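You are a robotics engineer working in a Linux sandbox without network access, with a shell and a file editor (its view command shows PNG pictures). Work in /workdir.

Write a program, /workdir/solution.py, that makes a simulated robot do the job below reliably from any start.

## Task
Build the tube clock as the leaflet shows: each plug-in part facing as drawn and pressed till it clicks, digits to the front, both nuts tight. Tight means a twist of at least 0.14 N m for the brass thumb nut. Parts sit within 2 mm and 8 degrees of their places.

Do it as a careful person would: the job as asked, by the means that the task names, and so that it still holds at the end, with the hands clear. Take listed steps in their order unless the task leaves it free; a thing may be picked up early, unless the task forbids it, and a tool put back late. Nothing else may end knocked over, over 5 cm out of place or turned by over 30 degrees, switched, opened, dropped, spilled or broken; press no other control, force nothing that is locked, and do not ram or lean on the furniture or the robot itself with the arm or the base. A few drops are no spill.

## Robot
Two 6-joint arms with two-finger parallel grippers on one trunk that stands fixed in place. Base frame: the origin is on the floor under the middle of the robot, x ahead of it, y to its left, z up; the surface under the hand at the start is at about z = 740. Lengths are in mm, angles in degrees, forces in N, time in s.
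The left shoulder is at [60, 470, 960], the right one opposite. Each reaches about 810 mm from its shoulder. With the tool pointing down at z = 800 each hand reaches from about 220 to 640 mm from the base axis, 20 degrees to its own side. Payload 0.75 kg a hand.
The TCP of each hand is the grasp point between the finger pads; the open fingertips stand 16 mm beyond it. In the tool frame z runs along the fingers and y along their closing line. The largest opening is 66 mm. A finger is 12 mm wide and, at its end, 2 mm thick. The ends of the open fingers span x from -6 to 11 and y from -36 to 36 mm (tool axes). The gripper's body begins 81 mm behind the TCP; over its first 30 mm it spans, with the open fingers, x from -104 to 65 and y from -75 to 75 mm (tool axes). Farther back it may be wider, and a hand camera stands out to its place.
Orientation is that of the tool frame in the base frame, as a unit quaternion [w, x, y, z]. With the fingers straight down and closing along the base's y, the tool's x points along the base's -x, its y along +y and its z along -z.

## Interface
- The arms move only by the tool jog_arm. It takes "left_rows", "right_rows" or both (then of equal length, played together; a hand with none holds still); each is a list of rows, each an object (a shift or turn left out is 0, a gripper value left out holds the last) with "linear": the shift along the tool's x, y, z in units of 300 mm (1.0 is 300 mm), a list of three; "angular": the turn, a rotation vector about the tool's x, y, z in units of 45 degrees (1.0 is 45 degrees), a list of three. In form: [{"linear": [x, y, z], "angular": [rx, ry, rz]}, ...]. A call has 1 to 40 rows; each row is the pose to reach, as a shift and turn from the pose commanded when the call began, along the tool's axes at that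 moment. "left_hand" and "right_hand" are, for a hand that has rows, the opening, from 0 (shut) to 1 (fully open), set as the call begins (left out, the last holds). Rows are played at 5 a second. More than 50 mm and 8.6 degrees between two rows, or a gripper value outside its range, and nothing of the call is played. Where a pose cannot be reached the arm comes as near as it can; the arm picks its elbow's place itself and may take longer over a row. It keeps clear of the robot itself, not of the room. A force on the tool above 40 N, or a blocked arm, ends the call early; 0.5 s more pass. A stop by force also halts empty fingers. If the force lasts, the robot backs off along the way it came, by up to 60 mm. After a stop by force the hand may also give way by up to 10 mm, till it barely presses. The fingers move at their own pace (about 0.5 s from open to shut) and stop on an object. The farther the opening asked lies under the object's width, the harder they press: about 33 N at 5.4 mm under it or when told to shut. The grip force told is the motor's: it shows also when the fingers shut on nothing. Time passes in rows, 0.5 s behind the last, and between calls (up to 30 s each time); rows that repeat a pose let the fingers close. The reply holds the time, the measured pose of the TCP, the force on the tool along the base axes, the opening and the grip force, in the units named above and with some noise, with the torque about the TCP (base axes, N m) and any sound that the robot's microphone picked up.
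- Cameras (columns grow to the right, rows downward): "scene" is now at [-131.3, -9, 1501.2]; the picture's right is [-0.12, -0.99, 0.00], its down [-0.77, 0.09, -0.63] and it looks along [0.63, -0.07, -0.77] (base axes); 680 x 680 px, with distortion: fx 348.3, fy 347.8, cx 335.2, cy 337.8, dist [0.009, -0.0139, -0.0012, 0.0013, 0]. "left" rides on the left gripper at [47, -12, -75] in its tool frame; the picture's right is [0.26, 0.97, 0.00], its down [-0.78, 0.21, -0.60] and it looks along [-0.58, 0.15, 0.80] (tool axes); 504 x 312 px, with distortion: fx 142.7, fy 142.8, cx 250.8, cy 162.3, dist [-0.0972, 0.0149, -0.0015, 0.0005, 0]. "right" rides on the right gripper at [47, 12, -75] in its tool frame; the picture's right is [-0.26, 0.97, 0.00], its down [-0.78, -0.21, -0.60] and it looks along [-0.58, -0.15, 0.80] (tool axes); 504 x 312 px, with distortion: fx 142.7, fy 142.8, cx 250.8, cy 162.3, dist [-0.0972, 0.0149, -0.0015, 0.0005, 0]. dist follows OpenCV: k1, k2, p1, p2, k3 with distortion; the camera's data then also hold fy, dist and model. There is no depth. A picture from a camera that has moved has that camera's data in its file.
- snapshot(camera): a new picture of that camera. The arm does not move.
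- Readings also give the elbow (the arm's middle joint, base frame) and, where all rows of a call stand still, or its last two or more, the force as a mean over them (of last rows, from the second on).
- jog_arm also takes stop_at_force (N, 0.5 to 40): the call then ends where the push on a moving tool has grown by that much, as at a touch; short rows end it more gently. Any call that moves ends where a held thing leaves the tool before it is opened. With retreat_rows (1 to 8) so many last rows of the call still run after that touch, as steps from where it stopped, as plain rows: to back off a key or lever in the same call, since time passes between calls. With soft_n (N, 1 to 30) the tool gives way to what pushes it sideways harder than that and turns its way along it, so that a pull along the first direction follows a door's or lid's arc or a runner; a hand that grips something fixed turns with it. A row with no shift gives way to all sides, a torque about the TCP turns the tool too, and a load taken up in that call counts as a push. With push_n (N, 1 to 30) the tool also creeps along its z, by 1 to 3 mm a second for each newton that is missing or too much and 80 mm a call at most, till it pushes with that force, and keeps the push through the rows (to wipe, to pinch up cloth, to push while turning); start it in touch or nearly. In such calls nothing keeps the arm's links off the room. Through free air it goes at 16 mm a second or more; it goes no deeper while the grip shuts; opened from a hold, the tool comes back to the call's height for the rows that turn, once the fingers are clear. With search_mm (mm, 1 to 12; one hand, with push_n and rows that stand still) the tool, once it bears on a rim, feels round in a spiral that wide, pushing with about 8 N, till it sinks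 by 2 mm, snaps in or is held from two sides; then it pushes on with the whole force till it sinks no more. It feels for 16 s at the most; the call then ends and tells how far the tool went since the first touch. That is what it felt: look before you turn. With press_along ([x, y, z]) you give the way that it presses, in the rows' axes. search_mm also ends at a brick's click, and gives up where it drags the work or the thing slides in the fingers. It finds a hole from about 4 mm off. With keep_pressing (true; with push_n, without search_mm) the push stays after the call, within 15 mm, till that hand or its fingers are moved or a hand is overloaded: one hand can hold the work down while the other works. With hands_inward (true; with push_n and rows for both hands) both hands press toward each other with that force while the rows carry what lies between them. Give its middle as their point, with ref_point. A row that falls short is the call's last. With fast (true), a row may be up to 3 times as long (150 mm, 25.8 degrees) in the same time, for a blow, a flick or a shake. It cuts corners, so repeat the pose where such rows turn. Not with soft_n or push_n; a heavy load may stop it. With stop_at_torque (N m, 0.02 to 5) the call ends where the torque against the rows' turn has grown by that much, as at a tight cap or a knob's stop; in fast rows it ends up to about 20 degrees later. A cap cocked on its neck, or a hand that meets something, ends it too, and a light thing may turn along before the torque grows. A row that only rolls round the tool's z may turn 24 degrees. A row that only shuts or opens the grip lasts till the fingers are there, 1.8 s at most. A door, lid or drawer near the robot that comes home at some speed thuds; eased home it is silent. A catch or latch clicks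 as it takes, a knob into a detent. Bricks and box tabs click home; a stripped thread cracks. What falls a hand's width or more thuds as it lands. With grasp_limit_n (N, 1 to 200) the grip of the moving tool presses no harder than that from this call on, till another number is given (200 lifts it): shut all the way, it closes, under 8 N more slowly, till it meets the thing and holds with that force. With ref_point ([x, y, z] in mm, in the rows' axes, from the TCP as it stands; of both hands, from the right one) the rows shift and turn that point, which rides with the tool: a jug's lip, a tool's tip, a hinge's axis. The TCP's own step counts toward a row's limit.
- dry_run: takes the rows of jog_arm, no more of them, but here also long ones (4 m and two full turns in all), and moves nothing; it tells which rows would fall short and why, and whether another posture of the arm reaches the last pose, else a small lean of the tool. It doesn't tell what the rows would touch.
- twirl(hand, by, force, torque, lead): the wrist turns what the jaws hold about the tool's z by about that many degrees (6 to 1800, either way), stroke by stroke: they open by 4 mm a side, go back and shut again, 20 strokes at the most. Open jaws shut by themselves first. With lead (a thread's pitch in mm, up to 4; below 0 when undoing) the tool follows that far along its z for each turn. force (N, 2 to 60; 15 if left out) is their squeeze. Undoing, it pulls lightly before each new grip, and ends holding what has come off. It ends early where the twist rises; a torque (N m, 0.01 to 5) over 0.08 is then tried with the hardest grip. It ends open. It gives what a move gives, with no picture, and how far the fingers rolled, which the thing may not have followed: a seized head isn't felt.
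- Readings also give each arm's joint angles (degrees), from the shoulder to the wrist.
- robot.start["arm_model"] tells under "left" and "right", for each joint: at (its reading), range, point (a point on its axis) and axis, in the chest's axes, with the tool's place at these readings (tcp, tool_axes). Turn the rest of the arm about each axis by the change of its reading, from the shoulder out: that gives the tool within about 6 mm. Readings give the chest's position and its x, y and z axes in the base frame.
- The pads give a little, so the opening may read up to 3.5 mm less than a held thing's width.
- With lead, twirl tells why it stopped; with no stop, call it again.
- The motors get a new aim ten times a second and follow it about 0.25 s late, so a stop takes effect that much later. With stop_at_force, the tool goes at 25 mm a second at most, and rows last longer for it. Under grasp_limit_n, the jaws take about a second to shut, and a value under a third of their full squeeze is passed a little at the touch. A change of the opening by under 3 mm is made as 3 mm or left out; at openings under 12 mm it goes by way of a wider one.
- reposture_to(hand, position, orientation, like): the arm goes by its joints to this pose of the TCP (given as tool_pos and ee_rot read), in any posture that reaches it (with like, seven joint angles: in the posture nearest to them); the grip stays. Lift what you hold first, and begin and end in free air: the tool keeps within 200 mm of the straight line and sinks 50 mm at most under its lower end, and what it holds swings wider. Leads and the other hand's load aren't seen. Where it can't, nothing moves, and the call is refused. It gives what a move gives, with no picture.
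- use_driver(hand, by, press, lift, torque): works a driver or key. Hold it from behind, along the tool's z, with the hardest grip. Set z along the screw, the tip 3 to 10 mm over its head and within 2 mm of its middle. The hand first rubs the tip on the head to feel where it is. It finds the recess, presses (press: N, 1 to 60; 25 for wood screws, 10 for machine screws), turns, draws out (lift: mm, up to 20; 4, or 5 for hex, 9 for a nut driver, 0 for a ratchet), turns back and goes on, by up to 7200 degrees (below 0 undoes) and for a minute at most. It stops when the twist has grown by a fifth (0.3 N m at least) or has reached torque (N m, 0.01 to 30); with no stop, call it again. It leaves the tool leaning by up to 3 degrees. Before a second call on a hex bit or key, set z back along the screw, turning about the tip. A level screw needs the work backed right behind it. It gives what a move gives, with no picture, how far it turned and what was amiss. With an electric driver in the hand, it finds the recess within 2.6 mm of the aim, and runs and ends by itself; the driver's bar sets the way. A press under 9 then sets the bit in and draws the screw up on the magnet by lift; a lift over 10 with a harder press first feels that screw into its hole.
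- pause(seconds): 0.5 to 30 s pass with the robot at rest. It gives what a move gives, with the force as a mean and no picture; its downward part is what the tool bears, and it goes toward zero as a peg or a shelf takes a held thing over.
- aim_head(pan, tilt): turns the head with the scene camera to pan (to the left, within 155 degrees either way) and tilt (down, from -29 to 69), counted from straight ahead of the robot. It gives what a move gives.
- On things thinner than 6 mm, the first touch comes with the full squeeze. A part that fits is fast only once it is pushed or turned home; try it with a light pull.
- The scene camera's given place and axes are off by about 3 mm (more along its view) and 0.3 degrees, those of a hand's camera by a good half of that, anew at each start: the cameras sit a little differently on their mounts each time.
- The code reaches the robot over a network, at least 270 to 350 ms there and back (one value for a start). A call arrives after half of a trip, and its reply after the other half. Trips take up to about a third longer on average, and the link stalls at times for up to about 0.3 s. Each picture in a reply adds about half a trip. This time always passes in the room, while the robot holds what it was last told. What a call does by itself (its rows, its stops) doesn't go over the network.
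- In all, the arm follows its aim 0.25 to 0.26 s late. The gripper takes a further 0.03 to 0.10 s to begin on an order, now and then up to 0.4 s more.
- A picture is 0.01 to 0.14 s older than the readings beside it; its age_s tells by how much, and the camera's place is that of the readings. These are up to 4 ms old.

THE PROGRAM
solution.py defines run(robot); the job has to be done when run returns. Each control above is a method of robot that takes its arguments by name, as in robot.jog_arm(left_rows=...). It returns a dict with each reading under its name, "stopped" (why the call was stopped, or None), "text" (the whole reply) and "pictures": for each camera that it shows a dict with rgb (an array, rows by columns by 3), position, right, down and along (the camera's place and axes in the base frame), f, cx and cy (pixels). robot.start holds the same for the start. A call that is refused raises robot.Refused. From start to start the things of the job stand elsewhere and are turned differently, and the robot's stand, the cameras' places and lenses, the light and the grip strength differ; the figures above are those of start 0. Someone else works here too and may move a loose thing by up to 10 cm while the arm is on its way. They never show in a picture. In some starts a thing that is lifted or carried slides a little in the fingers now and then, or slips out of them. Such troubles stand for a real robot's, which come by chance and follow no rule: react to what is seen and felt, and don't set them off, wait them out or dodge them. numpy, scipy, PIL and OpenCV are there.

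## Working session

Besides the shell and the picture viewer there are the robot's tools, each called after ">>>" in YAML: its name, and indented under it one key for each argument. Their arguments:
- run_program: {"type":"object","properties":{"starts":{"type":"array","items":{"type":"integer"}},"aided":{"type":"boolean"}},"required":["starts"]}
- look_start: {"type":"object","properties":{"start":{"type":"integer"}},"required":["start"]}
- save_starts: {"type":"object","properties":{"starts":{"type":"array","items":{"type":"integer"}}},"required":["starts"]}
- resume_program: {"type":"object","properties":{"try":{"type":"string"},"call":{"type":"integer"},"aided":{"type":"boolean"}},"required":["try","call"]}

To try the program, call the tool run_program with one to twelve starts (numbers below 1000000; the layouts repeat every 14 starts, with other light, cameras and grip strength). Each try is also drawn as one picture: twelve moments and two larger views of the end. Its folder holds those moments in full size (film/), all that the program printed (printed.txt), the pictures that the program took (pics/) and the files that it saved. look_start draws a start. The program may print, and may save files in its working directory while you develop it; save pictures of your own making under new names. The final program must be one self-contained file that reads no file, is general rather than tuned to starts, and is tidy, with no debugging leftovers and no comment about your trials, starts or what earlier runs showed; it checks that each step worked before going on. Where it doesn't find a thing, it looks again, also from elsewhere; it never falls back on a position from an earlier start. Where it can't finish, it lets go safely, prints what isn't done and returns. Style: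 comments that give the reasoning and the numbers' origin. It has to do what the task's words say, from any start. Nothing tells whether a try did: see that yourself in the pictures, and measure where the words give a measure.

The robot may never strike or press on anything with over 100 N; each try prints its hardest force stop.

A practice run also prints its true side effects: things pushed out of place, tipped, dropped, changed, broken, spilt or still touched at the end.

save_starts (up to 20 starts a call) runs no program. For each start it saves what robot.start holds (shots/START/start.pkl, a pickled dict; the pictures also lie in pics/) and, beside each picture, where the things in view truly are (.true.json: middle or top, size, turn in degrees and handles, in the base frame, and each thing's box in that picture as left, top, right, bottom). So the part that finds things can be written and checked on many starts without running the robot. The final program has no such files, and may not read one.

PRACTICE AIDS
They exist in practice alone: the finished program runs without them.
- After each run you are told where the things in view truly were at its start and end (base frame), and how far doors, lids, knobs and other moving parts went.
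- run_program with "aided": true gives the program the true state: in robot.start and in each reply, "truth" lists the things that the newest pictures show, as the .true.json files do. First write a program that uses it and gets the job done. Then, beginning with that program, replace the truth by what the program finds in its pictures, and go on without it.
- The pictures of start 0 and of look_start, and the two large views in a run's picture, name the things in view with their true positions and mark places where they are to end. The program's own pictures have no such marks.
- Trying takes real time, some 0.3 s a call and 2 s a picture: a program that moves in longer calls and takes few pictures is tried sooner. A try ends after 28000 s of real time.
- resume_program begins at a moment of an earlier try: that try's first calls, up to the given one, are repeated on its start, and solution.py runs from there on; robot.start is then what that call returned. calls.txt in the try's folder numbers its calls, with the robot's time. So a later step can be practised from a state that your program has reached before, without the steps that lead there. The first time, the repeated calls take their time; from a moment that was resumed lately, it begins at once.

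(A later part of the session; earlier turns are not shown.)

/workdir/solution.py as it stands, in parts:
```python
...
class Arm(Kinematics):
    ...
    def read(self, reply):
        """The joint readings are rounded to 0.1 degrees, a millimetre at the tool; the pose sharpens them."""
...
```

```bash
cd /workdir; ls; ls src dev; cat dev/build.sh; wc -l src/*
```

```text
dev
pics
runs
shots
solution.py
src
src_old_039
src_old_047
src_old_050
src_old_055
start0
v
dev:
b1.py
b2.py
b3.py
b4.py
ba.pkl
ba1.py
ba2.py
ba3.pkl
ba3.py
ba4.py
baseP.pkl
baseP0.pkl
baseP1.pkl
basefit.pkl
basefit.py
basefit2.py
basefit3.py
basefit4.py
build.sh
close.pkl
common.py
d1.py
d2.py
d3.py
d4.py
d5.py
d6.py
d7.py
d8.py
d9.py
det.py
e1.py
e10.py
e11.py
e12.py
e13.py
e14.py
e15.py
e16.py
e17.py
e2.py
e3.py
e4.py
e5.py
e6.py
e7.py
e8.py
e9.py
ed.py
fing.pkl
fingers.py
fingers2.py
fingers3.py
g.py
gam.py
gam2.py
gr.py
gr2.py
h.py
id.pkl
id0.py
id1.pkl
id1.py
id2.py
j1.py
j2.py
j3.py
j4.py
k1.py
kin1.pkl
kin1.py
kin2.py
kin3.py
l1.py
l2.py
lay.py
lib0.py
mv.py
mv2.py
mv3.py
mv4.py
neg.pkl
o1.txt
o2.txt
ov.py
p1.py
p9.py
parts.py
pl.py
pl.sh
pl2.py
pln.py
prof.py
q1.py
q2.py
q3.py
q4.py
q5.py
r1.py
r2.py
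r3.py
r4.py
r5.py
s1.py
shape.py
show.py
stat.sh
sv.py
t1.py
t2.py
t3.py
tube.pkl
tube.py
tube2.py
tube3.py
u1.py
u2.py
u3.pkl
u3.py
u4.py
u5.py
u6.py
u7.py
u8.py
v1.py
v2.py
v3.py
v4.py
v5.py
v6.py
v7.py
view.py
x.py
x_047.py
x_drop.py

src:
10_geom.py
20_vision.py
30_things.py
40_look.py
50_arm.py
55_room.py
60_calib.py
70_bench.py
75_plan.py
80_looking.py
82_handling.py
85_steps.py
90_run.py
#!/bin/bash
cd /workdir; cat src/[0-9]*.py "$@" > solution.py
    87 src/10_geom.py
   369 src/20_vision.py
   134 src/30_things.py
   235 src/40_look.py
   276 src/50_arm.py
    80 src/55_room.py
    52 src/60_calib.py
   235 src/70_bench.py
   147 src/75_plan.py
   351 src/80_looking.py
   279 src/82_handling.py
   320 src/85_steps.py
    25 src/90_run.py
  2590 total
```

```bash
cd /workdir; dev/build.sh dev/g.py; python -c "import ast;ast.parse(open('solution.py').read())"; cat src/10_geom.py src/20_vision.py | head -470
```

```text
import cv2
import numpy as np
from scipy.ndimage import map_coordinates
from scipy.optimize import least_squares
from scipy.spatial.transform import Rotation


class Trouble(Exception):
    """A step went wrong in a way that another try may mend."""


# ----------------------------------------------------------------------------
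# Poses.  A pose is a 4 x 4 matrix; lengths are in mm, angles in degrees.
# ----------------------------------------------------------------------------

X, Y, Z = np.eye(3)


def turn(vector):
    """The 3 x 3 matrix of a rotation vector."""
    return cv2.Rodrigues(np.radians(np.asarray(vector, float)))[0]


def turn_of(matrix):
    """The rotation vector of a rotation matrix or a pose."""
    return Rotation.from_matrix(matrix[:3, :3]).as_rotvec(degrees=True)


def pose(place=(0, 0, 0), axes=None):
    out = np.eye(4)
    out[:3, 3] = place
    if axes is not None:
        out[:3, :3] = axes[:3, :3]
    return out


def level(x, y, z, yaw=0.0):
    """The pose of a thing that stands upright."""
    return pose((x, y, z), turn(Z * yaw))


def inv(frame):
    return pose(-frame[:3, :3].T @ frame[:3, 3], frame[:3, :3].T)


def carry(frame, points):
    """Points given in a frame, as seen from outside of it."""
    return np.asarray(points, float) @ frame[:3, :3].T + frame[:3, 3]


def shifted(frame, by):
    return pose(frame[:3, 3] + by, frame)


def nudged(frame, step):
    """A frame shifted by step[:3] and turned about its origin by step[3:]."""
    return pose(frame[:3, 3] + step[:3], turn(step[3:]) @ frame[:3, :3])


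def gap(frame, other):
    """The step that takes other to frame."""
    return np.r_[frame[:3, 3] - other[:3, 3], turn_of(frame[:3, :3] @ other[:3, :3].T)]


def yaw_of(frame):
    return np.degrees(np.arctan2(frame[1, 0] - frame[0, 1], frame[0, 0] + frame[1, 1]))


def tilt_of(frame):
    return np.degrees(np.arccos(np.clip(frame[2, 2], -1, 1)))


def upright(frame, height):
    return level(frame[0, 3], frame[1, 3], height, yaw_of(frame))


def apart(frame, other):
    return norm(frame[:2, 3] - other[:2, 3])


def wrap(angle, period=360.0):
    return (angle + period / 2) % period - period / 2


def norm(vector):
    return float(np.linalg.norm(vector))


# ----------------------------------------------------------------------------
# Seeing.  A thing is measured by drawing its model as the camera would see it
# and moving the model until drawing and picture agree.
# ----------------------------------------------------------------------------

# Four rays a pixel, on a turned grid so that edges fall in quarter-pixel steps.
SUB_PIXELS = np.array([(-1, -3), (3, -1), (1, 3), (-3, 1)]) / 8.0
FAR = np.float32(1e6)
SHEEN = 6


def blur(image, sigma):
    if sigma <= 0:
        return image
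    return cv2.GaussianBlur(image, (0, 0), sigma, borderType=cv2.BORDER_REPLICATE).reshape(image.shape)


def grow(mask, pixels):
    disc = cv2.getStructuringElement(cv2.MORPH_ELLIPSE, (2 * pixels + 1, 2 * pixels + 1))
    return cv2.dilate(mask.astype(np.uint8), disc) > 0


class Lens:
    """A camera's pixels and their rays, with OpenCV's distortion model."""

    def __init__(self, picture):
        self.height, self.width = picture["rgb"].shape[:2]
        self.focus = np.array([picture["f"], picture.get("fy", picture["f"])])
        self.middle = np.array([picture["cx"], picture["cy"]])
        self.dist = np.array(picture.get("dist", np.zeros(5)), float)
        grid = np.stack(np.meshgrid(np.arange(self.width), np.arange(self.height)), -1)
        rays = self.rays(grid)[..., :2]
        by_row, by_column = np.gradient(rays, axis=(0, 1))
        slope = np.stack([by_column, by_row], -1)
        self.flat = rays.astype(np.float32)
        self.sub = np.stack([rays + slope @ offset for offset in SUB_PIXELS]).astype(np.float32)
        self.stretch = np.linalg.inv(slope).astype(np.float32)
        self.blur = 0.8
        self.widest = 1.3 * np.linalg.norm(rays, axis=-1).max()

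    def bend(self, flat):
        k1, k2, p1, p2, k3 = self.dist
        x, y = flat[..., 0], flat[..., 1]
        r2 = x * x + y * y
        scale = 1 + r2 * (k1 + r2 * (k2 + r2 * k3))
        return np.stack([x * scale + 2 * p1 * x * y + p2 * (r2 + 2 * x * x),
                         y * scale + 2 * p2 * x * y + p1 * (r2 + 2 * y * y)], -1)

    def rays(self, pixels):
        wanted = (np.asarray(pixels, float) - self.middle) / self.focus
        flat = wanted.copy()
        for _ in range(25):
            flat -= 0.8 * (self.bend(flat) - wanted)
        return np.concatenate([flat, np.ones_like(flat[..., :1])], -1)

    def pixels(self, points):
        """Where points in the camera's frame fall; those behind it land outside the picture."""
        flat = points[..., :2] / np.maximum(points[..., 2:], 1e-3)
        flat = flat / np.maximum(np.linalg.norm(flat, axis=-1, keepdims=True) / self.widest, 1)
        return self.bend(flat) * self.focus + self.middle

    def window(self, points, margin):
        """The part of the picture that holds these points, as left, top, right, bottom."""
        at = self.pixels(points)
        size = (self.width, self.height)
        return (*np.clip(np.floor(at.min(0) - margin), 0, size).astype(int),
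                *np.clip(np.ceil(at.max(0) + margin + 1), 0, size).astype(int))


class Solid:
    """A prism along the z of its frame.  Its outline and its holes are (x, y, radius) or (x, y, half length, half width).

    top, side and inner name its paints; faces with the same name share one colour.
    """

    def __init__(self, outline, low, high, top, side=None, holes=(), inner=None, frame=np.eye(4)):
        self.outline, self.low, self.high, self.holes, self.frame = outline, low, high, holes, frame
        self.top, self.side = top, side or top
        self.inner = inner or self.side
        x, y, a, b = *outline[:3], outline[-1]
        if len(outline) == 3:
            rim = [(1.083 * np.cos(t), 1.083 * np.sin(t)) for t in np.arange(8) * np.pi / 4]
        else:
            rim = [(i, j) for i in (-1, -0.5, 0, 0.5, 1) for j in (-1, 1)]
        self.corners = carry(frame, [(x + a * i, y + b * j, z) for i, j in rim for z in (low, high)])

    def placed(self, frame):
        return Solid(self.outline, self.low, self.high, self.top, self.side, self.holes, self.inner, frame @ self.frame)

    def moved(self, *by):
        return self.placed(pose(by))


def crossing(shape, eye, dx, dy):
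    """Where rays enter and leave an upright outline, and whether they do so through its ends."""
    ex, ey = np.float32(eye[0] - shape[0]), np.float32(eye[1] - shape[1])
    if len(shape) == 3:
        square = dx * dx + dy * dy
        middle = -(ex * dx + ey * dy) / square
        rest = np.float32(shape[2] ** 2) * square - (ex * dy - ey * dx) ** 2
        half = np.sqrt(np.maximum(rest, 0)) / square
        return np.where(rest > 0, middle - half, FAR), middle + half, False, False
    mid_x, mid_y = -ex / dx, -ey / dy
    half_x, half_y = np.float32(shape[2]) / np.abs(dx), np.float32(shape[3]) / np.abs(dy)
    in_x, in_y, out_x, out_y = mid_x - half_x, mid_y - half_y, mid_x + half_x, mid_y + half_y
    return np.maximum(in_x, in_y), np.minimum(out_x, out_y), in_x > in_y, out_x < out_y


def draw(solids, seen, lens, window):
    """Casts rays at solids whose pose in the camera's frame is seen.

    Gives each ray's face number (0: none) and depth, and the faces as (paint, kind).
    """
    left, top, right, bottom = window
    flat = lens.sub[:, top:bottom, left:right]
    depth = np.full(flat.shape[:3], FAR, np.float32)
    label = np.zeros(flat.shape[:3], np.int32)
    faces = {None: 0}

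    def face(paint, kind):
        return faces.setdefault((paint, kind), len(faces))

    def wall(paint, kinds, ends):
        if ends is False:
            return face(paint, "top" if "top" in kinds else kinds[1])
        return np.where(ends, face(paint, kinds[0]), face(paint, kinds[1]))

    for solid in solids:
        a, b, c, d = lens.window(carry(seen, solid.corners), 2)
        part = np.s_[:, max(b - top, 0):max(d - top, 0), max(a - left, 0):max(c - left, 0)]
        if not flat[part].size:
            continue
        back = inv(seen @ solid.frame)
        eye = back[:3, 3]
        dx, dy, dz = (flat[part][..., 0] * x + flat[part][..., 1] * y + z for x, y, z in back[:3, :3].astype(np.float32))
        for ray in (dx, dy, dz):
            ray[np.abs(ray) < 1e-6] = 1e-6
        kinds = ["top" if abs(up) > 0.5 else kind for up, kind in zip(solid.frame[2], ("end", "side", "lid"))]
        upper, lower = np.float32(solid.high - eye[2]) / dz, np.float32(solid.low - eye[2]) / dz
        lid, floor = np.minimum(upper, lower), np.maximum(upper, lower)
        enter, leave, ends, _ = crossing(solid.outline, eye, dx, dy)
        hit = np.maximum(lid, enter)
        what = np.where(lid >= enter, face(solid.top, kinds[2]), wall(solid.side, kinds[:2], ends))
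        for hole in solid.holes:
            enter, beyond, _, ends = crossing(hole, eye, dx, dy)
            inside = (enter < hit) & (hit < beyond)
            hit = np.where(inside, beyond, hit)
            what = np.where(inside, wall(solid.inner, ("inner end", "inner"), ends), what)
        nearer = (hit > 0) & (hit <= np.minimum(floor, leave)) & (hit < depth[part])
        np.copyto(depth[part], hit, where=nearer)
        np.copyto(label[part], what, where=nearer)
    return label, depth, list(faces)[1:]


def corners_of(solids):
    return np.concatenate([solid.corners for solid in solids])


def nominal(faces):
    """The faces' colours under even light; walls get a good half of what tops get."""
    return np.array([np.multiply(PAINTS[paint], 1.0 if kind == "top" else 0.55) for paint, kind in faces],
                    np.float32).reshape(-1, 3)


class Shot:
    """A picture, the pose of its camera and the pixels that show something else than the work."""

    def __init__(self, rgb, lens, camera, hidden=None):
        self.image = np.asarray(rgb, np.float32)
        self.lens, self.camera = lens, camera
        self.hidden = np.zeros(self.image.shape[:2], bool) if hidden is None else hidden
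        self.kept = {}

    def pixels(self, points):
        return self.lens.pixels(carry(inv(self.camera), points))

    def on_level(self, pixels, height):
        """The points at that height that show in these pixels."""
        rays = self.lens.rays(pixels) @ self.camera[:3, :3].T
        return self.camera[:3, 3] + rays * (height - self.camera[2, 3]) / rays[..., 2:]

    def cover(self, solids, frame, margin=2):
        """The pixels that solids at this pose would fill."""
        seen = inv(self.camera) @ frame
        left, top, right, bottom = window = self.lens.window(carry(seen, corners_of(solids)), 2)
        mask = np.zeros_like(self.hidden)
        mask[top:bottom, left:right] = draw(solids, seen, self.lens, window)[0].any(0)
        return grow(mask, margin)

    def without(self, mask):
        return Shot(self.image, self.lens, self.camera, self.hidden | mask)

    def usual_colour(self, window):
        left, top, right, bottom = window
        return np.median(self.image[top:bottom:2, left:right:2].reshape(-1, 3), 0)

    def detail(self, soft):
        """The picture without its slow changes, and the square of that."""
        if soft not in self.kept:
            free = (~self.hidden).astype(np.float32)
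            image = Match.spread(self.image, free, soft + 0.1)
            image = (image - Match.spread(image, free, 4 + soft)) * free[..., None]
            self.kept[soft] = image, (image ** 2).sum(-1)
        return self.kept[soft]

    def contrast(self, size, soft):
        """The free pixels, the table with things of that size wiped off it, what was wiped off, and their products."""
        width = 2 * int(1.6 * 2 ** np.ceil(np.log2(max(size, 8)))) + 1
        if (width, soft) not in self.kept:
            free = (~self.hidden).astype(np.float32)
            filled = np.where(self.hidden[..., None], Match.spread(self.image, free, width / 6, True), self.image)
            ground = cv2.medianBlur(np.clip(filled, 0, 255).astype(np.uint8), width) * free[..., None]
            rest = Match.spread(self.image, free, soft) * free[..., None] - ground
            self.kept[width, soft] = free, ground, rest, [(a * b).sum(-1) for a, b in (
                (rest, rest), (rest, ground), (ground, ground))]
        return self.kept[width, soft]


class Match:
    """A model at one pose, laid over a picture that is softened by soft pixels."""

    def __init__(self, shot, solids, frame, soft=0.0, window=None, stiff=3.0):
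        self.frame, self.shot = frame, shot
        self.seen = inv(shot.camera) @ frame
        self.window = window or shot.lens.window(carry(self.seen, corners_of(solids)), 5 + 2.5 * soft)
        left, top, right, bottom = self.window
        self.part = np.s_[top:bottom, left:right]
        self.score = self.shown = self.area = 0.0
        if min(right - left, bottom - top) < 6:
            return
        label, self.depth, self.faces = draw(solids, self.seen, shot.lens, self.window)
        size, count = label.shape[1:], len(self.faces) + 1
        slots = np.arange(size[0] * size[1]).reshape(size) * count
        shares = np.bincount((slots + label).ravel(), minlength=slots.size * count).astype(np.float32)
        self.sigma = float(np.hypot(shot.lens.blur, soft))
        self.shares = shares = blur(shares.reshape(*size, count) / len(SUB_PIXELS), self.sigma)
        free = (~shot.hidden[self.part]).astype(np.float32)
        self.body = 1 - shares[..., 0]
        self.area = float((self.body * free).sum())
        if self.area < 8:
            return
        self.shown = self.area / float(self.body.sum())
        self.image = self.spread(shot.image[self.part], free, soft)
        # What lies behind the thing is taken to go on from around it.
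        around = free * (self.body < 0.04)
        self.ground = self.spread(self.image, around, 1.5 + soft, always=True)
        self.weight = free * (blur(self.body, 1.0 + 0.5 * soft) > 0.02)
        self.paint(stiff)

    @staticmethod
    def spread(image, known, sigma, always=False):
        """A blur that draws on the known pixels alone; with always it fills the whole window."""
        if sigma <= 0:
            return image
        stack = np.dstack([image * known[..., None], known])
        sums = blur(stack, sigma)
        if always:
            sums += 0.01 * blur(stack, 2.5 * sigma) + 1e-4 * stack.mean((0, 1))
        return sums[..., :3] / np.maximum(sums[..., 3:], 1e-9)

    def paint(self, stiff):
        """Light differs from face to face, so each gets the colour that fits best; stiff pixels' worth
        of its nominal colour keeps the small ones sensible."""
        used = self.weight > 0
        shares = self.shares[used][:, 1:]
        rest = (self.image - self.shares[..., :1] * self.ground)[used]
        expected = nominal(self.faces)
        plain = shares @ expected
        self.gain = (plain * rest).sum() / max((plain * plain).sum(), 1e-6)
        self.colours = np.linalg.solve(shares.T @ shares + stiff * np.eye(len(expected)),
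                                       shares.T @ rest + stiff * self.gain * expected).astype(np.float32)
        self.own = self.shares[..., 1:] @ self.colours
        # Sheen and shadow change the colours slowly across a face.
        lit = (self.image - self.shares[..., :1] * self.ground) * self.own * self.weight[..., None]
        sums = blur(np.dstack([lit, self.own ** 2 * self.weight[..., None]]), SHEEN * self.sigma)
        self.own *= (sums[..., :3] + 20) / (sums[..., 3:] + 20)
        self.drawn = self.own + self.shares[..., :1] * self.ground
        self.error = self.edges(self.image - self.drawn)
        # The score is the share of the picture's edges that the drawing explains.
        left_over = (self.error ** 2).sum(-1)[used].sum()
        self.score = 1 - float(left_over / max((self.edges(self.image) ** 2).sum(-1)[used].sum(), 1e-6))

    def edges(self, image):
        """Takes out slow changes, such as shadows and sheen."""
        known = self.weight[..., None]
        sigma = 2.5 * self.sigma
        return (image - blur(image * known, sigma) / np.maximum(blur(known, sigma), 1e-4)) * known

    def equations(self):
        """The normal equations for a step of the pose (mm and degrees, in the camera's outer frame)."""
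        lens, camera = self.shot.lens, self.shot.camera
        reach = int(2 * self.sigma + 1.5)
        depth = self.depth.min(0)
        nearby = cv2.erode(depth, np.ones((2 * reach + 1, 2 * reach + 1), np.uint8))
        depth = np.where(depth < FAR, cv2.erode(depth, np.ones((3, 3), np.uint8)), nearby)
        used = (self.weight > 0) & (depth < FAR)
        slopes = []
        for axis in (1, 0):
            slope = np.gradient(self.own, axis=axis) - self.ground * np.gradient(self.body, axis=axis)[..., None]
            slopes.append(self.edges(slope)[used])
        flat, depth = lens.flat[self.part][used], depth[used]
        across = np.zeros((len(flat), 2, 3), np.float32)
        across[:, 0, 0] = across[:, 1, 1] = 1
        across[:, :, 2] = -flat
        per_mm = (lens.stretch[self.part][used] @ across / depth[:, None, None]) @ camera[:3, :3].T
        arms = carry(camera, np.c_[flat, np.ones(len(flat))] * depth[:, None]) - self.frame[:3, 3]
        flow = np.concatenate([per_mm, np.radians(np.cross(arms[:, None], per_mm))], -1)
        rows = -np.stack(slopes, -1) @ flow
        error = self.error[used]
        # Errors well above the usual ones come from things that the model lacks, and count less.
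        size = blur((self.error ** 2).sum(-1), 1.0)[used] / 3
        usual = max(float(np.median(size)), 2.0)
        weight = 1 / (usual + 0.25 * size) / (4 * np.pi * self.sigma ** 2)
        weighted = (rows * weight[:, None, None]).reshape(-1, 6)
        return weighted.T @ rows.reshape(-1, 6), weighted.T @ error.ravel()


def score_of(match):
    return match.score


def first_of(entry):
    return entry[0]


def model_error(solids, frame, camera):
    """The covariance that a pose has at the least, as a model's edges are only right to some 0.3 mm.

    That much of its size goes into its distance and its turn in the picture, and more into its slant.
    """
    corners = carry(frame, corners_of(solids))
    middle = (corners.min(0) + corners.max(0)) / 2
    share = 0.3 / np.sqrt(((corners - middle) ** 2).sum(1).mean())
    sight = middle - camera[:3, 3]
    along = sight / norm(sight)
    across = np.linalg.svd(along[None])[2][1:]
    modes = [np.r_[sight, 0, 0, 0]] + [np.r_[np.cross(axis, frame[:3, 3] - middle), np.degrees(axis)]
                                       for axis in (along, *2 * across)]
    return share ** 2 * np.transpose(modes) @ np.array(modes)


def fit(shot, solids, frame, doubt, softs=(2.0, 0.7, 0.0), prior=None, rounds=4, judged=1.2):
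    """Moves solids from frame to where the picture shows them.

    doubt tells by how many mm and degrees the prior pose may be off.  The answer is a Match with the
    pose's information matrix as sure.  It is scored in a picture so soft that lettering does not count.
    """
    prior = frame if prior is None else prior
    pull = np.diag(1 / np.square(np.asarray(doubt, float)))
    sure, floor = pull, model_error(solids, frame, shot.camera)
    for soft in softs:
        for _ in range(rounds):
            # Far from the answer, free colours would soak up the misfit that has to move the model.
            match = Match(shot, solids, frame, soft, stiff=3 + 100 * soft ** 2)
            if not match.shown:
                break
            information, urge = match.equations()
            trust = np.linalg.inv(np.eye(6) + information @ floor)
            sure = pull + trust @ information
            step = np.linalg.solve(sure, trust @ urge - pull @ gap(frame, prior))
            before = shot.pixels(carry(frame, solids[0].corners))
            moved = np.median(np.linalg.norm(shot.pixels(carry(nudged(frame, step), solids[0].corners)) - before, axis=-1))
            frame = nudged(frame, step * min(1, (1.5 + 1.5 * soft) / max(moved, 1e-6)))
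            if moved < 0.06 + 0.1 * soft:
                break
    match = Match(shot, solids, frame, judged)
    match.sure = sure
    return match
```

>>> run_program:
  starts: [39,41,28,35,43,44]
  aided: true

```text
start 39: the program ran to its end; ended at 2442 s after 1045 calls; force stops 0; side effects: none; picture: runs/057_start39/film.png
truly, at the start (base frame, mm): clock base middle [500.0, -108.0, 764.0], turned -74.0 degrees; gold cover plate middle [617.0, 42.0, 753.0], turned -87.0 degrees; black sleeve middle [525.0, -278.0, 749.0], turned -25.0 degrees; controller chip middle [291.0, -165.0, 744.0], turned 46.0 degrees; red power module middle [478.0, 152.0, 748.0], turned -113.0 degrees; blue timer module middle [468.0, -265.0, 746.0], turned -163.0 degrees; brass thumb nut middle [640.0, -101.0, 746.0], turned -55.0 degrees; brass thumb nut middle [680.0, -206.0, 746.0], turned 118.0 degrees; digit tube middle [436.0, 304.0, 778.0], turned -73.0 degrees; digit tube middle [443.0, 259.0, 778.0], turned -95.0 degrees; digit tube middle [451.0, 213.0, 778.0], turned -56.0 degrees; digit tube middle [488.0, 312.0, 778.0], turned -86.0 degrees; digit tube middle [495.0, 267.0, 778.0], turned -69.0 degrees; digit tube middle [502.0, 221.0, 778.0], turned -109.0 degrees; tube rack middle [469.0, 263.0, 748.0], turned -81.0 degrees; key switch middle [483.0, -351.0, 748.0], turned -81.0 degrees
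truly, at the end (base frame, mm): clock base middle [308.0, 5.0, 764.0], turned -98.0 degrees; gold cover plate middle [309.0, 5.0, 778.0], turned -98.0 degrees; black sleeve middle [298.0, -91.0, 767.0], turned 14.0 degrees; brass thumb nut middle [299.0, -92.0, 786.0], turned -43.0 degrees; brass thumb nut middle [326.0, 100.0, 786.0], turned 101.0 degrees; digit tube middle [305.0, 80.0, 791.0], turned -98.0 degrees; digit tube middle [301.0, 54.0, 791.0], turned -98.0 degrees; digit tube middle [288.0, -41.0, 791.0], turned -97.0 degrees; digit tube middle [284.0, -66.0, 791.0], turned -98.0 degrees; digit tube middle [293.0, -6.0, 791.0], turned -98.0 degrees; digit tube middle [296.0, 20.0, 791.0], turned -97.0 degrees; key switch middle [483.0, -455.0, 748.0], turned -86.0 degrees; key switch middle [483.0, -403.0, 748.0], turned -97.0 degrees; key switch middle [483.0, -351.0, 748.0], turned -81.0 degrees; tube rack middle [470.0, 263.0, 748.0], turned -80.0 degrees; key switch middle [545.0, -455.0, 748.0], turned -93.0 degrees
chip: in place
red module: in place
blue module: in place
buzzer: in place
sleeve: in place
sleeve: in place
plate: in place
nut: in place
nut: in place
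nut: tight at 0.2 N m
nut: tight at 0.2 N m
tube: in place
tube: in place
tube: in place
tube: in place
tube: in place
tube: in place
tube: 1 degrees from the front
tube: 1 degrees from the front
tube: 4 degrees from the front
tube: 3 degrees from the front
tube: 2 degrees from the front
tube: 2 degrees from the front
The clock is built.

start 41: the program ran to its end; ended at 3058 s after 1287 calls; force stops 0; side effects: none; picture: runs/057_start41/film.png
truly, at the start (base frame, mm): clock base middle [321.0, 82.0, 764.0], turned 69.0 degrees; gold cover plate middle [585.0, 39.0, 753.0], turned -69.0 degrees; black sleeve middle [308.0, -77.0, 749.0], turned -14.0 degrees; black sleeve middle [460.0, -87.0, 749.0], turned 94.0 degrees; controller chip middle [612.0, -195.0, 744.0], turned 129.0 degrees; red power module middle [718.0, -222.0, 748.0], turned -106.0 degrees; blue timer module middle [547.0, -266.0, 746.0], turned -115.0 degrees; round buzzer middle [431.0, 99.0, 746.0], turned -1.0 degrees; brass thumb nut middle [578.0, -108.0, 746.0], turned 135.0 degrees; brass thumb nut middle [619.0, -287.0, 746.0], turned -160.0 degrees; digit tube middle [615.0, 320.0, 778.0], turned -106.0 degrees; digit tube middle [597.0, 278.0, 778.0], turned -128.0 degrees; digit tube middle [578.0, 236.0, 778.0], turned -89.0 degrees; digit tube middle [663.0, 299.0, 778.0], turned -119.0 degrees; digit tube middle [644.0, 257.0, 778.0], turned -102.0 degrees; digit tube middle [626.0, 215.0, 778.0], turned -142.0 degrees
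truly, at the end (base frame, mm): clock base middle [301.0, -8.0, 764.0], turned -96.0 degrees; gold cover plate middle [301.0, -8.0, 778.0], turned -96.0 degrees; black sleeve middle [295.0, -104.0, 767.0], turned 105.0 degrees; brass thumb nut middle [315.0, 88.0, 786.0], turned 136.0 degrees; brass thumb nut middle [295.0, -105.0, 786.0], turned -152.0 degrees; digit tube middle [286.0, -19.0, 791.0], turned -100.0 degrees; digit tube middle [292.0, 41.0, 791.0], turned -98.0 degrees; digit tube middle [295.0, 67.0, 791.0], turned -97.0 degrees; digit tube middle [282.0, -54.0, 791.0], turned -97.0 degrees; digit tube middle [279.0, -80.0, 791.0], turned -96.0 degrees; digit tube middle [289.0, 6.0, 791.0], turned -95.0 degrees; key switch middle [483.0, -403.0, 748.0], turned -97.0 degrees; key switch middle [483.0, -455.0, 748.0], turned -86.0 degrees; key switch middle [483.0, -351.0, 748.0], turned -81.0 degrees; green solder spool middle [542.0, 490.0, 754.0], turned -75.0 degrees; key switch middle [545.0, -403.0, 748.0], turned -84.0 degrees
chip: in place
red module: in place
blue module: in place
buzzer: in place
sleeve: in place
sleeve: in place
plate: in place
nut: in place
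nut: in place
nut: tight at 0.2 N m
nut: tight at 0.2 N m
tube: in place
tube: in place
tube: in place
Trouble: the tube does not go into its place.
tube: in place
tube: in place
tube: in place
tube: 2 degrees from the front
tube: 1 degrees from the front
tube: 0 degrees from the front
tube: 3 degrees from the front
tube: 2 degrees from the front
tube: 0 degrees from the front
The clock is built.

start 28: the program ran to its end; ended at 2446 s after 1015 calls; force stops 0; side effects: none; picture: runs/057_start28/film.png
truly, at the start (base frame, mm): clock base middle [434.0, -39.0, 764.0], turned -152.0 degrees; gold cover plate middle [605.0, -13.0, 753.0], turned -89.0 degrees; black sleeve middle [588.0, -219.0, 749.0], turned 28.0 degrees; black sleeve middle [484.0, -231.0, 749.0], turned 68.0 degrees; controller chip middle [505.0, -190.0, 744.0], turned 167.0 degrees; red power module middle [443.0, -223.0, 748.0], turned -167.0 degrees; blue timer module middle [395.0, -189.0, 746.0], turned -110.0 degrees; round buzzer middle [355.0, -350.0, 746.0], turned 79.0 degrees; brass thumb nut middle [548.0, -293.0, 746.0], turned -114.0 degrees; brass thumb nut middle [641.0, -190.0, 746.0], turned -85.0 degrees; digit tube middle [571.0, 262.0, 778.0], turned -89.0 degrees; digit tube middle [565.0, 216.0, 778.0], turned -111.0 degrees; digit tube middle [559.0, 170.0, 778.0], turned -72.0 degrees; digit tube middle [622.0, 255.0, 778.0], turned -102.0 degrees; digit tube middle [616.0, 209.0, 778.0], turned -85.0 degrees; digit tube middle [610.0, 164.0, 778.0], turned -125.0 degrees
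truly, at the end (base frame, mm): clock base middle [296.0, -26.0, 764.0], turned -93.0 degrees; gold cover plate middle [296.0, -26.0, 778.0], turned -93.0 degrees; black sleeve middle [295.0, -124.0, 767.0], turned 120.0 degrees; brass thumb nut middle [295.0, -123.0, 786.0], turned -109.0 degrees; brass thumb nut middle [306.0, 71.0, 786.0], turned -75.0 degrees; digit tube middle [283.0, -12.0, 791.0], turned -93.0 degrees; digit tube middle [285.0, 23.0, 791.0], turned -93.0 degrees; digit tube middle [287.0, 49.0, 791.0], turned -94.0 degrees; digit tube middle [278.0, -99.0, 791.0], turned -93.0 degrees; digit tube middle [281.0, -38.0, 791.0], turned -93.0 degrees; digit tube middle [279.0, -73.0, 791.0], turned -92.0 degrees; key switch middle [483.0, -451.0, 748.0], turned -81.0 degrees; key switch middle [483.0, -503.0, 748.0], turned -97.0 degrees; key switch middle [483.0, -555.0, 748.0], turned -86.0 degrees; green solder spool middle [542.0, 390.0, 754.0], turned -75.0 degrees; key switch middle [545.0, -451.0, 748.0], turned -100.0 degrees
truly, parts that move: brown shipping carton right bottom flap turns from 90 (shut) to 0 (open) degrees: -0 at the start, -0 to -0 on the way, -0 at the end; brown shipping carton back bottom flap turns from 90 (shut) to 0 (open) degrees: 0 at the start, 0 to 0 on the way, 0 at the end
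chip: in place
red module: in place
blue module: in place
buzzer: in place
Trouble: the sleeve is not where it was.
sleeve: in place
sleeve: in place
plate: in place
nut: in place
Trouble: the nut is no longer in the hand.
nut: in place
nut: tight at 0.2 N m
nut: tight at 0.2 N m
tube: in place
tube: in place
tube: in place
tube: in place
tube: in place
tube: in place
tube: 3 degrees from the front
tube: 0 degrees from the front
tube: 2 degrees from the front
tube: 1 degrees from the front
tube: 1 degrees from the front
tube: 2 degrees from the front
The clock is built.

start 35: the program ran to its end; ended at 2645 s after 1153 calls; force stops 0; side effects: none; picture: runs/057_start35/film.png
truly, at the start (base frame, mm): clock base middle [349.0, -84.0, 764.0], turned 102.0 degrees; gold cover plate middle [659.0, 88.0, 753.0], turned -99.0 degrees; black sleeve middle [519.0, -86.0, 749.0], turned -143.0 degrees; red power module middle [494.0, -353.0, 748.0], turned 171.0 degrees; blue timer module middle [519.0, -42.0, 746.0], turned -141.0 degrees; digit tube middle [494.0, 302.0, 778.0], turned -73.0 degrees; digit tube middle [502.0, 256.0, 778.0], turned -95.0 degrees; digit tube middle [509.0, 211.0, 778.0], turned -56.0 degrees; digit tube middle [545.0, 310.0, 778.0], turned -86.0 degrees; digit tube middle [553.0, 265.0, 778.0], turned -69.0 degrees; digit tube middle [560.0, 219.0, 778.0], turned -109.0 degrees; tube rack middle [527.0, 260.0, 748.0], turned -81.0 degrees; cover rest middle [659.0, 88.0, 746.0], turned -101.0 degrees
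truly, at the end (base frame, mm): clock base middle [301.0, -3.0, 764.0], turned -100.0 degrees; gold cover plate middle [301.0, -3.0, 778.0], turned -100.0 degrees; black sleeve middle [288.0, -99.0, 767.0], turned 72.0 degrees; brass thumb nut middle [321.0, 92.0, 786.0], turned -58.0 degrees; brass thumb nut middle [288.0, -99.0, 786.0], turned 93.0 degrees; digit tube middle [300.0, 73.0, 791.0], turned -100.0 degrees; digit tube middle [295.0, 47.0, 791.0], turned -101.0 degrees; digit tube middle [279.0, -47.0, 791.0], turned -100.0 degrees; digit tube middle [274.0, -73.0, 791.0], turned -100.0 degrees; digit tube middle [285.0, -13.0, 791.0], turned -100.0 degrees; digit tube middle [289.0, 13.0, 791.0], turned -100.0 degrees; key switch middle [533.0, -453.0, 748.0], turned -97.0 degrees; key switch middle [533.0, -401.0, 748.0], turned -81.0 degrees; key switch middle [533.0, -505.0, 748.0], turned -86.0 degrees; tube rack middle [524.0, 261.0, 748.0], turned -80.0 degrees; green solder spool middle [592.0, 440.0, 754.0], turned -75.0 degrees
truly, parts that move: brown shipping carton right bottom flap turns from 90 (shut) to 0 (open) degrees: -0 at the start, -0 to -0 on the way, -0 at the end
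Trouble: the chip is not where it was.
chip: in place
red module: in place
blue module: in place
buzzer: in place
sleeve: in place
sleeve: in place
plate: in place
nut: in place
nut: in place
nut: tight at 0.2 N m
nut: tight at 0.2 N m
tube: in place
tube: in place
tube: in place
tube: in place
tube: in place
tube: in place
tube: 2 degrees from the front
tube: 1 degrees from the front
tube: 1 degrees from the front
tube: 2 degrees from the front
tube: 2 degrees from the front
tube: 2 degrees from the front
The clock is built.

start 43: the program ran to its end; ended at 2598 s after 1087 calls; force stops 0; side effects: none; picture: runs/057_start43/film.png
truly, at the start (base frame, mm): clock base middle [426.0, -153.0, 764.0], turned 174.0 degrees; gold cover plate middle [624.0, 43.0, 753.0], turned -94.0 degrees; black sleeve middle [566.0, -166.0, 749.0], turned 168.0 degrees; black sleeve middle [315.0, -241.0, 749.0], turned -10.0 degrees; controller chip middle [606.0, -303.0, 744.0], turned 158.0 degrees; red power module middle [535.0, -29.0, 748.0], turned 82.0 degrees; blue timer module middle [738.0, -293.0, 746.0], turned 67.0 degrees; round buzzer middle [463.0, -72.0, 746.0], turned -28.0 degrees; brass thumb nut middle [582.0, -234.0, 746.0], turned 48.0 degrees; brass thumb nut middle [655.0, -287.0, 746.0], turned 168.0 degrees; digit tube middle [412.0, 138.0, 778.0], turned -70.0 degrees; digit tube middle [422.0, 93.0, 778.0], turned -92.0 degrees; digit tube middle [432.0, 48.0, 778.0], turned -53.0 degrees; digit tube middle [463.0, 149.0, 778.0], turned -83.0 degrees; digit tube middle [473.0, 104.0, 778.0], turned -66.0 degrees; digit tube middle [483.0, 59.0, 778.0], turned -106.0 degrees
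truly, at the end (base frame, mm): clock base middle [298.0, -16.0, 764.0], turned -96.0 degrees; gold cover plate middle [298.0, -17.0, 778.0], turned -96.0 degrees; black sleeve middle [291.0, -114.0, 767.0], turned 15.0 degrees; brass thumb nut middle [291.0, -113.0, 786.0], turned 49.0 degrees; brass thumb nut middle [313.0, 80.0, 786.0], turned -170.0 degrees; digit tube middle [283.0, -28.0, 791.0], turned -94.0 degrees; digit tube middle [286.0, -2.0, 791.0], turned -97.0 degrees; digit tube middle [290.0, 33.0, 791.0], turned -96.0 degrees; digit tube middle [293.0, 59.0, 791.0], turned -97.0 degrees; digit tube middle [279.0, -62.0, 791.0], turned -95.0 degrees; digit tube middle [276.0, -88.0, 791.0], turned -97.0 degrees; key switch middle [483.0, -451.0, 748.0], turned -81.0 degrees; key switch middle [483.0, -503.0, 748.0], turned -97.0 degrees; key switch middle [483.0, -555.0, 748.0], turned -86.0 degrees; green solder spool middle [542.0, 390.0, 754.0], turned -75.0 degrees; key switch middle [545.0, -451.0, 748.0], turned -100.0 degrees
Trouble: the base is no longer in the hand.
Trouble: the base is no longer in the hand.
Trouble: the base is no longer in the hand.
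chip: in place
Trouble: the red module is not where it was.
red module: in place
blue module: in place
buzzer: in place
sleeve: in place
sleeve: in place
plate: in place
nut: in place
nut: in place
nut: tight at 0.2 N m
nut: tight at 0.2 N m
tube: in place
tube: in place
tube: in place
tube: in place
tube: in place
tube: in place
tube: 1 degrees from the front
tube: 3 degrees from the front
tube: 1 degrees from the front
tube: 2 degrees from the front
tube: 1 degrees from the front
tube: 2 degrees from the front
The clock is built.

start 44: the program ran to its end; ended at 3687 s after 1654 calls; force stops 0; side effects: none; picture: runs/057_start44/film.png
truly, at the start (base frame, mm): clock base middle [379.0, 91.0, 764.0], turned 174.0 degrees; gold cover plate middle [632.0, 31.0, 753.0], turned -77.0 degrees; black sleeve middle [499.0, -94.0, 749.0], turned 99.0 degrees; black sleeve middle [668.0, -220.0, 749.0], turned 145.0 degrees; controller chip middle [476.0, -176.0, 744.0], turned 81.0 degrees; red power module middle [540.0, -108.0, 748.0], turned 18.0 degrees; blue timer module middle [285.0, -76.0, 746.0], turned -132.0 degrees; brass thumb nut middle [530.0, -187.0, 746.0], turned 118.0 degrees; brass thumb nut middle [618.0, -185.0, 746.0], turned -106.0 degrees; digit tube middle [526.0, 293.0, 778.0], turned -45.0 degrees; digit tube middle [554.0, 256.0, 778.0], turned -67.0 degrees; digit tube middle [581.0, 219.0, 778.0], turned -28.0 degrees; digit tube middle [568.0, 324.0, 778.0], turned -58.0 degrees; digit tube middle [595.0, 287.0, 778.0], turned -41.0 degrees; digit tube middle [623.0, 250.0, 778.0], turned -81.0 degrees; key switch middle [483.0, -351.0, 748.0], turned -81.0 degrees
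truly, at the end (base frame, mm): clock base middle [294.0, -7.0, 764.0], turned -99.0 degrees; gold cover plate middle [294.0, -7.0, 778.0], turned -99.0 degrees; black sleeve middle [283.0, -104.0, 767.0], turned 135.0 degrees; brass thumb nut middle [283.0, -104.0, 786.0], turned 96.0 degrees; brass thumb nut middle [312.0, 88.0, 786.0], turned -93.0 degrees; digit tube middle [278.0, -18.0, 791.0], turned -99.0 degrees; digit tube middle [282.0, 8.0, 791.0], turned -100.0 degrees; digit tube middle [287.0, 42.0, 791.0], turned -99.0 degrees; digit tube middle [291.0, 68.0, 791.0], turned -100.0 degrees; digit tube middle [538.0, 287.0, 766.0], turned -114.0 degrees; digit tube middle [269.0, -78.0, 791.0], turned -98.0 degrees; key switch middle [483.0, -403.0, 748.0], turned -97.0 degrees; key switch middle [483.0, -455.0, 748.0], turned -86.0 degrees; key switch middle [483.0, -351.0, 748.0], turned -81.0 degrees; key switch middle [545.0, -403.0, 748.0], turned -84.0 degrees; key switch middle [545.0, -455.0, 748.0], turned -93.0 degrees
chip: in place
red module: in place
blue module: in place
buzzer: in place
sleeve: in place
sleeve: in place
plate: in place
Trouble: the nut is not where it was.
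nut: in place
nut: in place
nut: tight at 0.2 N m
nut: tight at 0.2 N m
tube: in place
tube: in place
tube: in place
tube: in place
Trouble: the tube does not go into its place.
Trouble: no clear view of a tube.
tube: in place
Trouble: no clear view of a tube.
Trouble: no clear view of a tube.
Trouble: no clear view of a tube.
Trouble: no clear view of a tube.
Trouble: no clear view of a tube.
Trouble: no clear view of a tube.
Trouble: no clear view of a tube.
Trouble: no clear view of a tube.
Trouble: no clear view of a tube.
Trouble: no clear view of a tube.
Trouble: no clear view of a tube.
Trouble: no clear view of a tube.
Trouble: no clear view of a tube.
Trouble: no clear view of a tube.
Trouble: no clear view of a tube.
Trouble: no clear view of a tube.
Trouble: no clear view of a tube.
Trouble: no clear view of a tube.
Trouble: no clear view of a tube.
Trouble: no clear view of a tube.
Not done: 1 x tube, turning a tube to the front, turning a tube to the front, turning a tube to the front, turning a tube to the front, turning a tube to the front.
```

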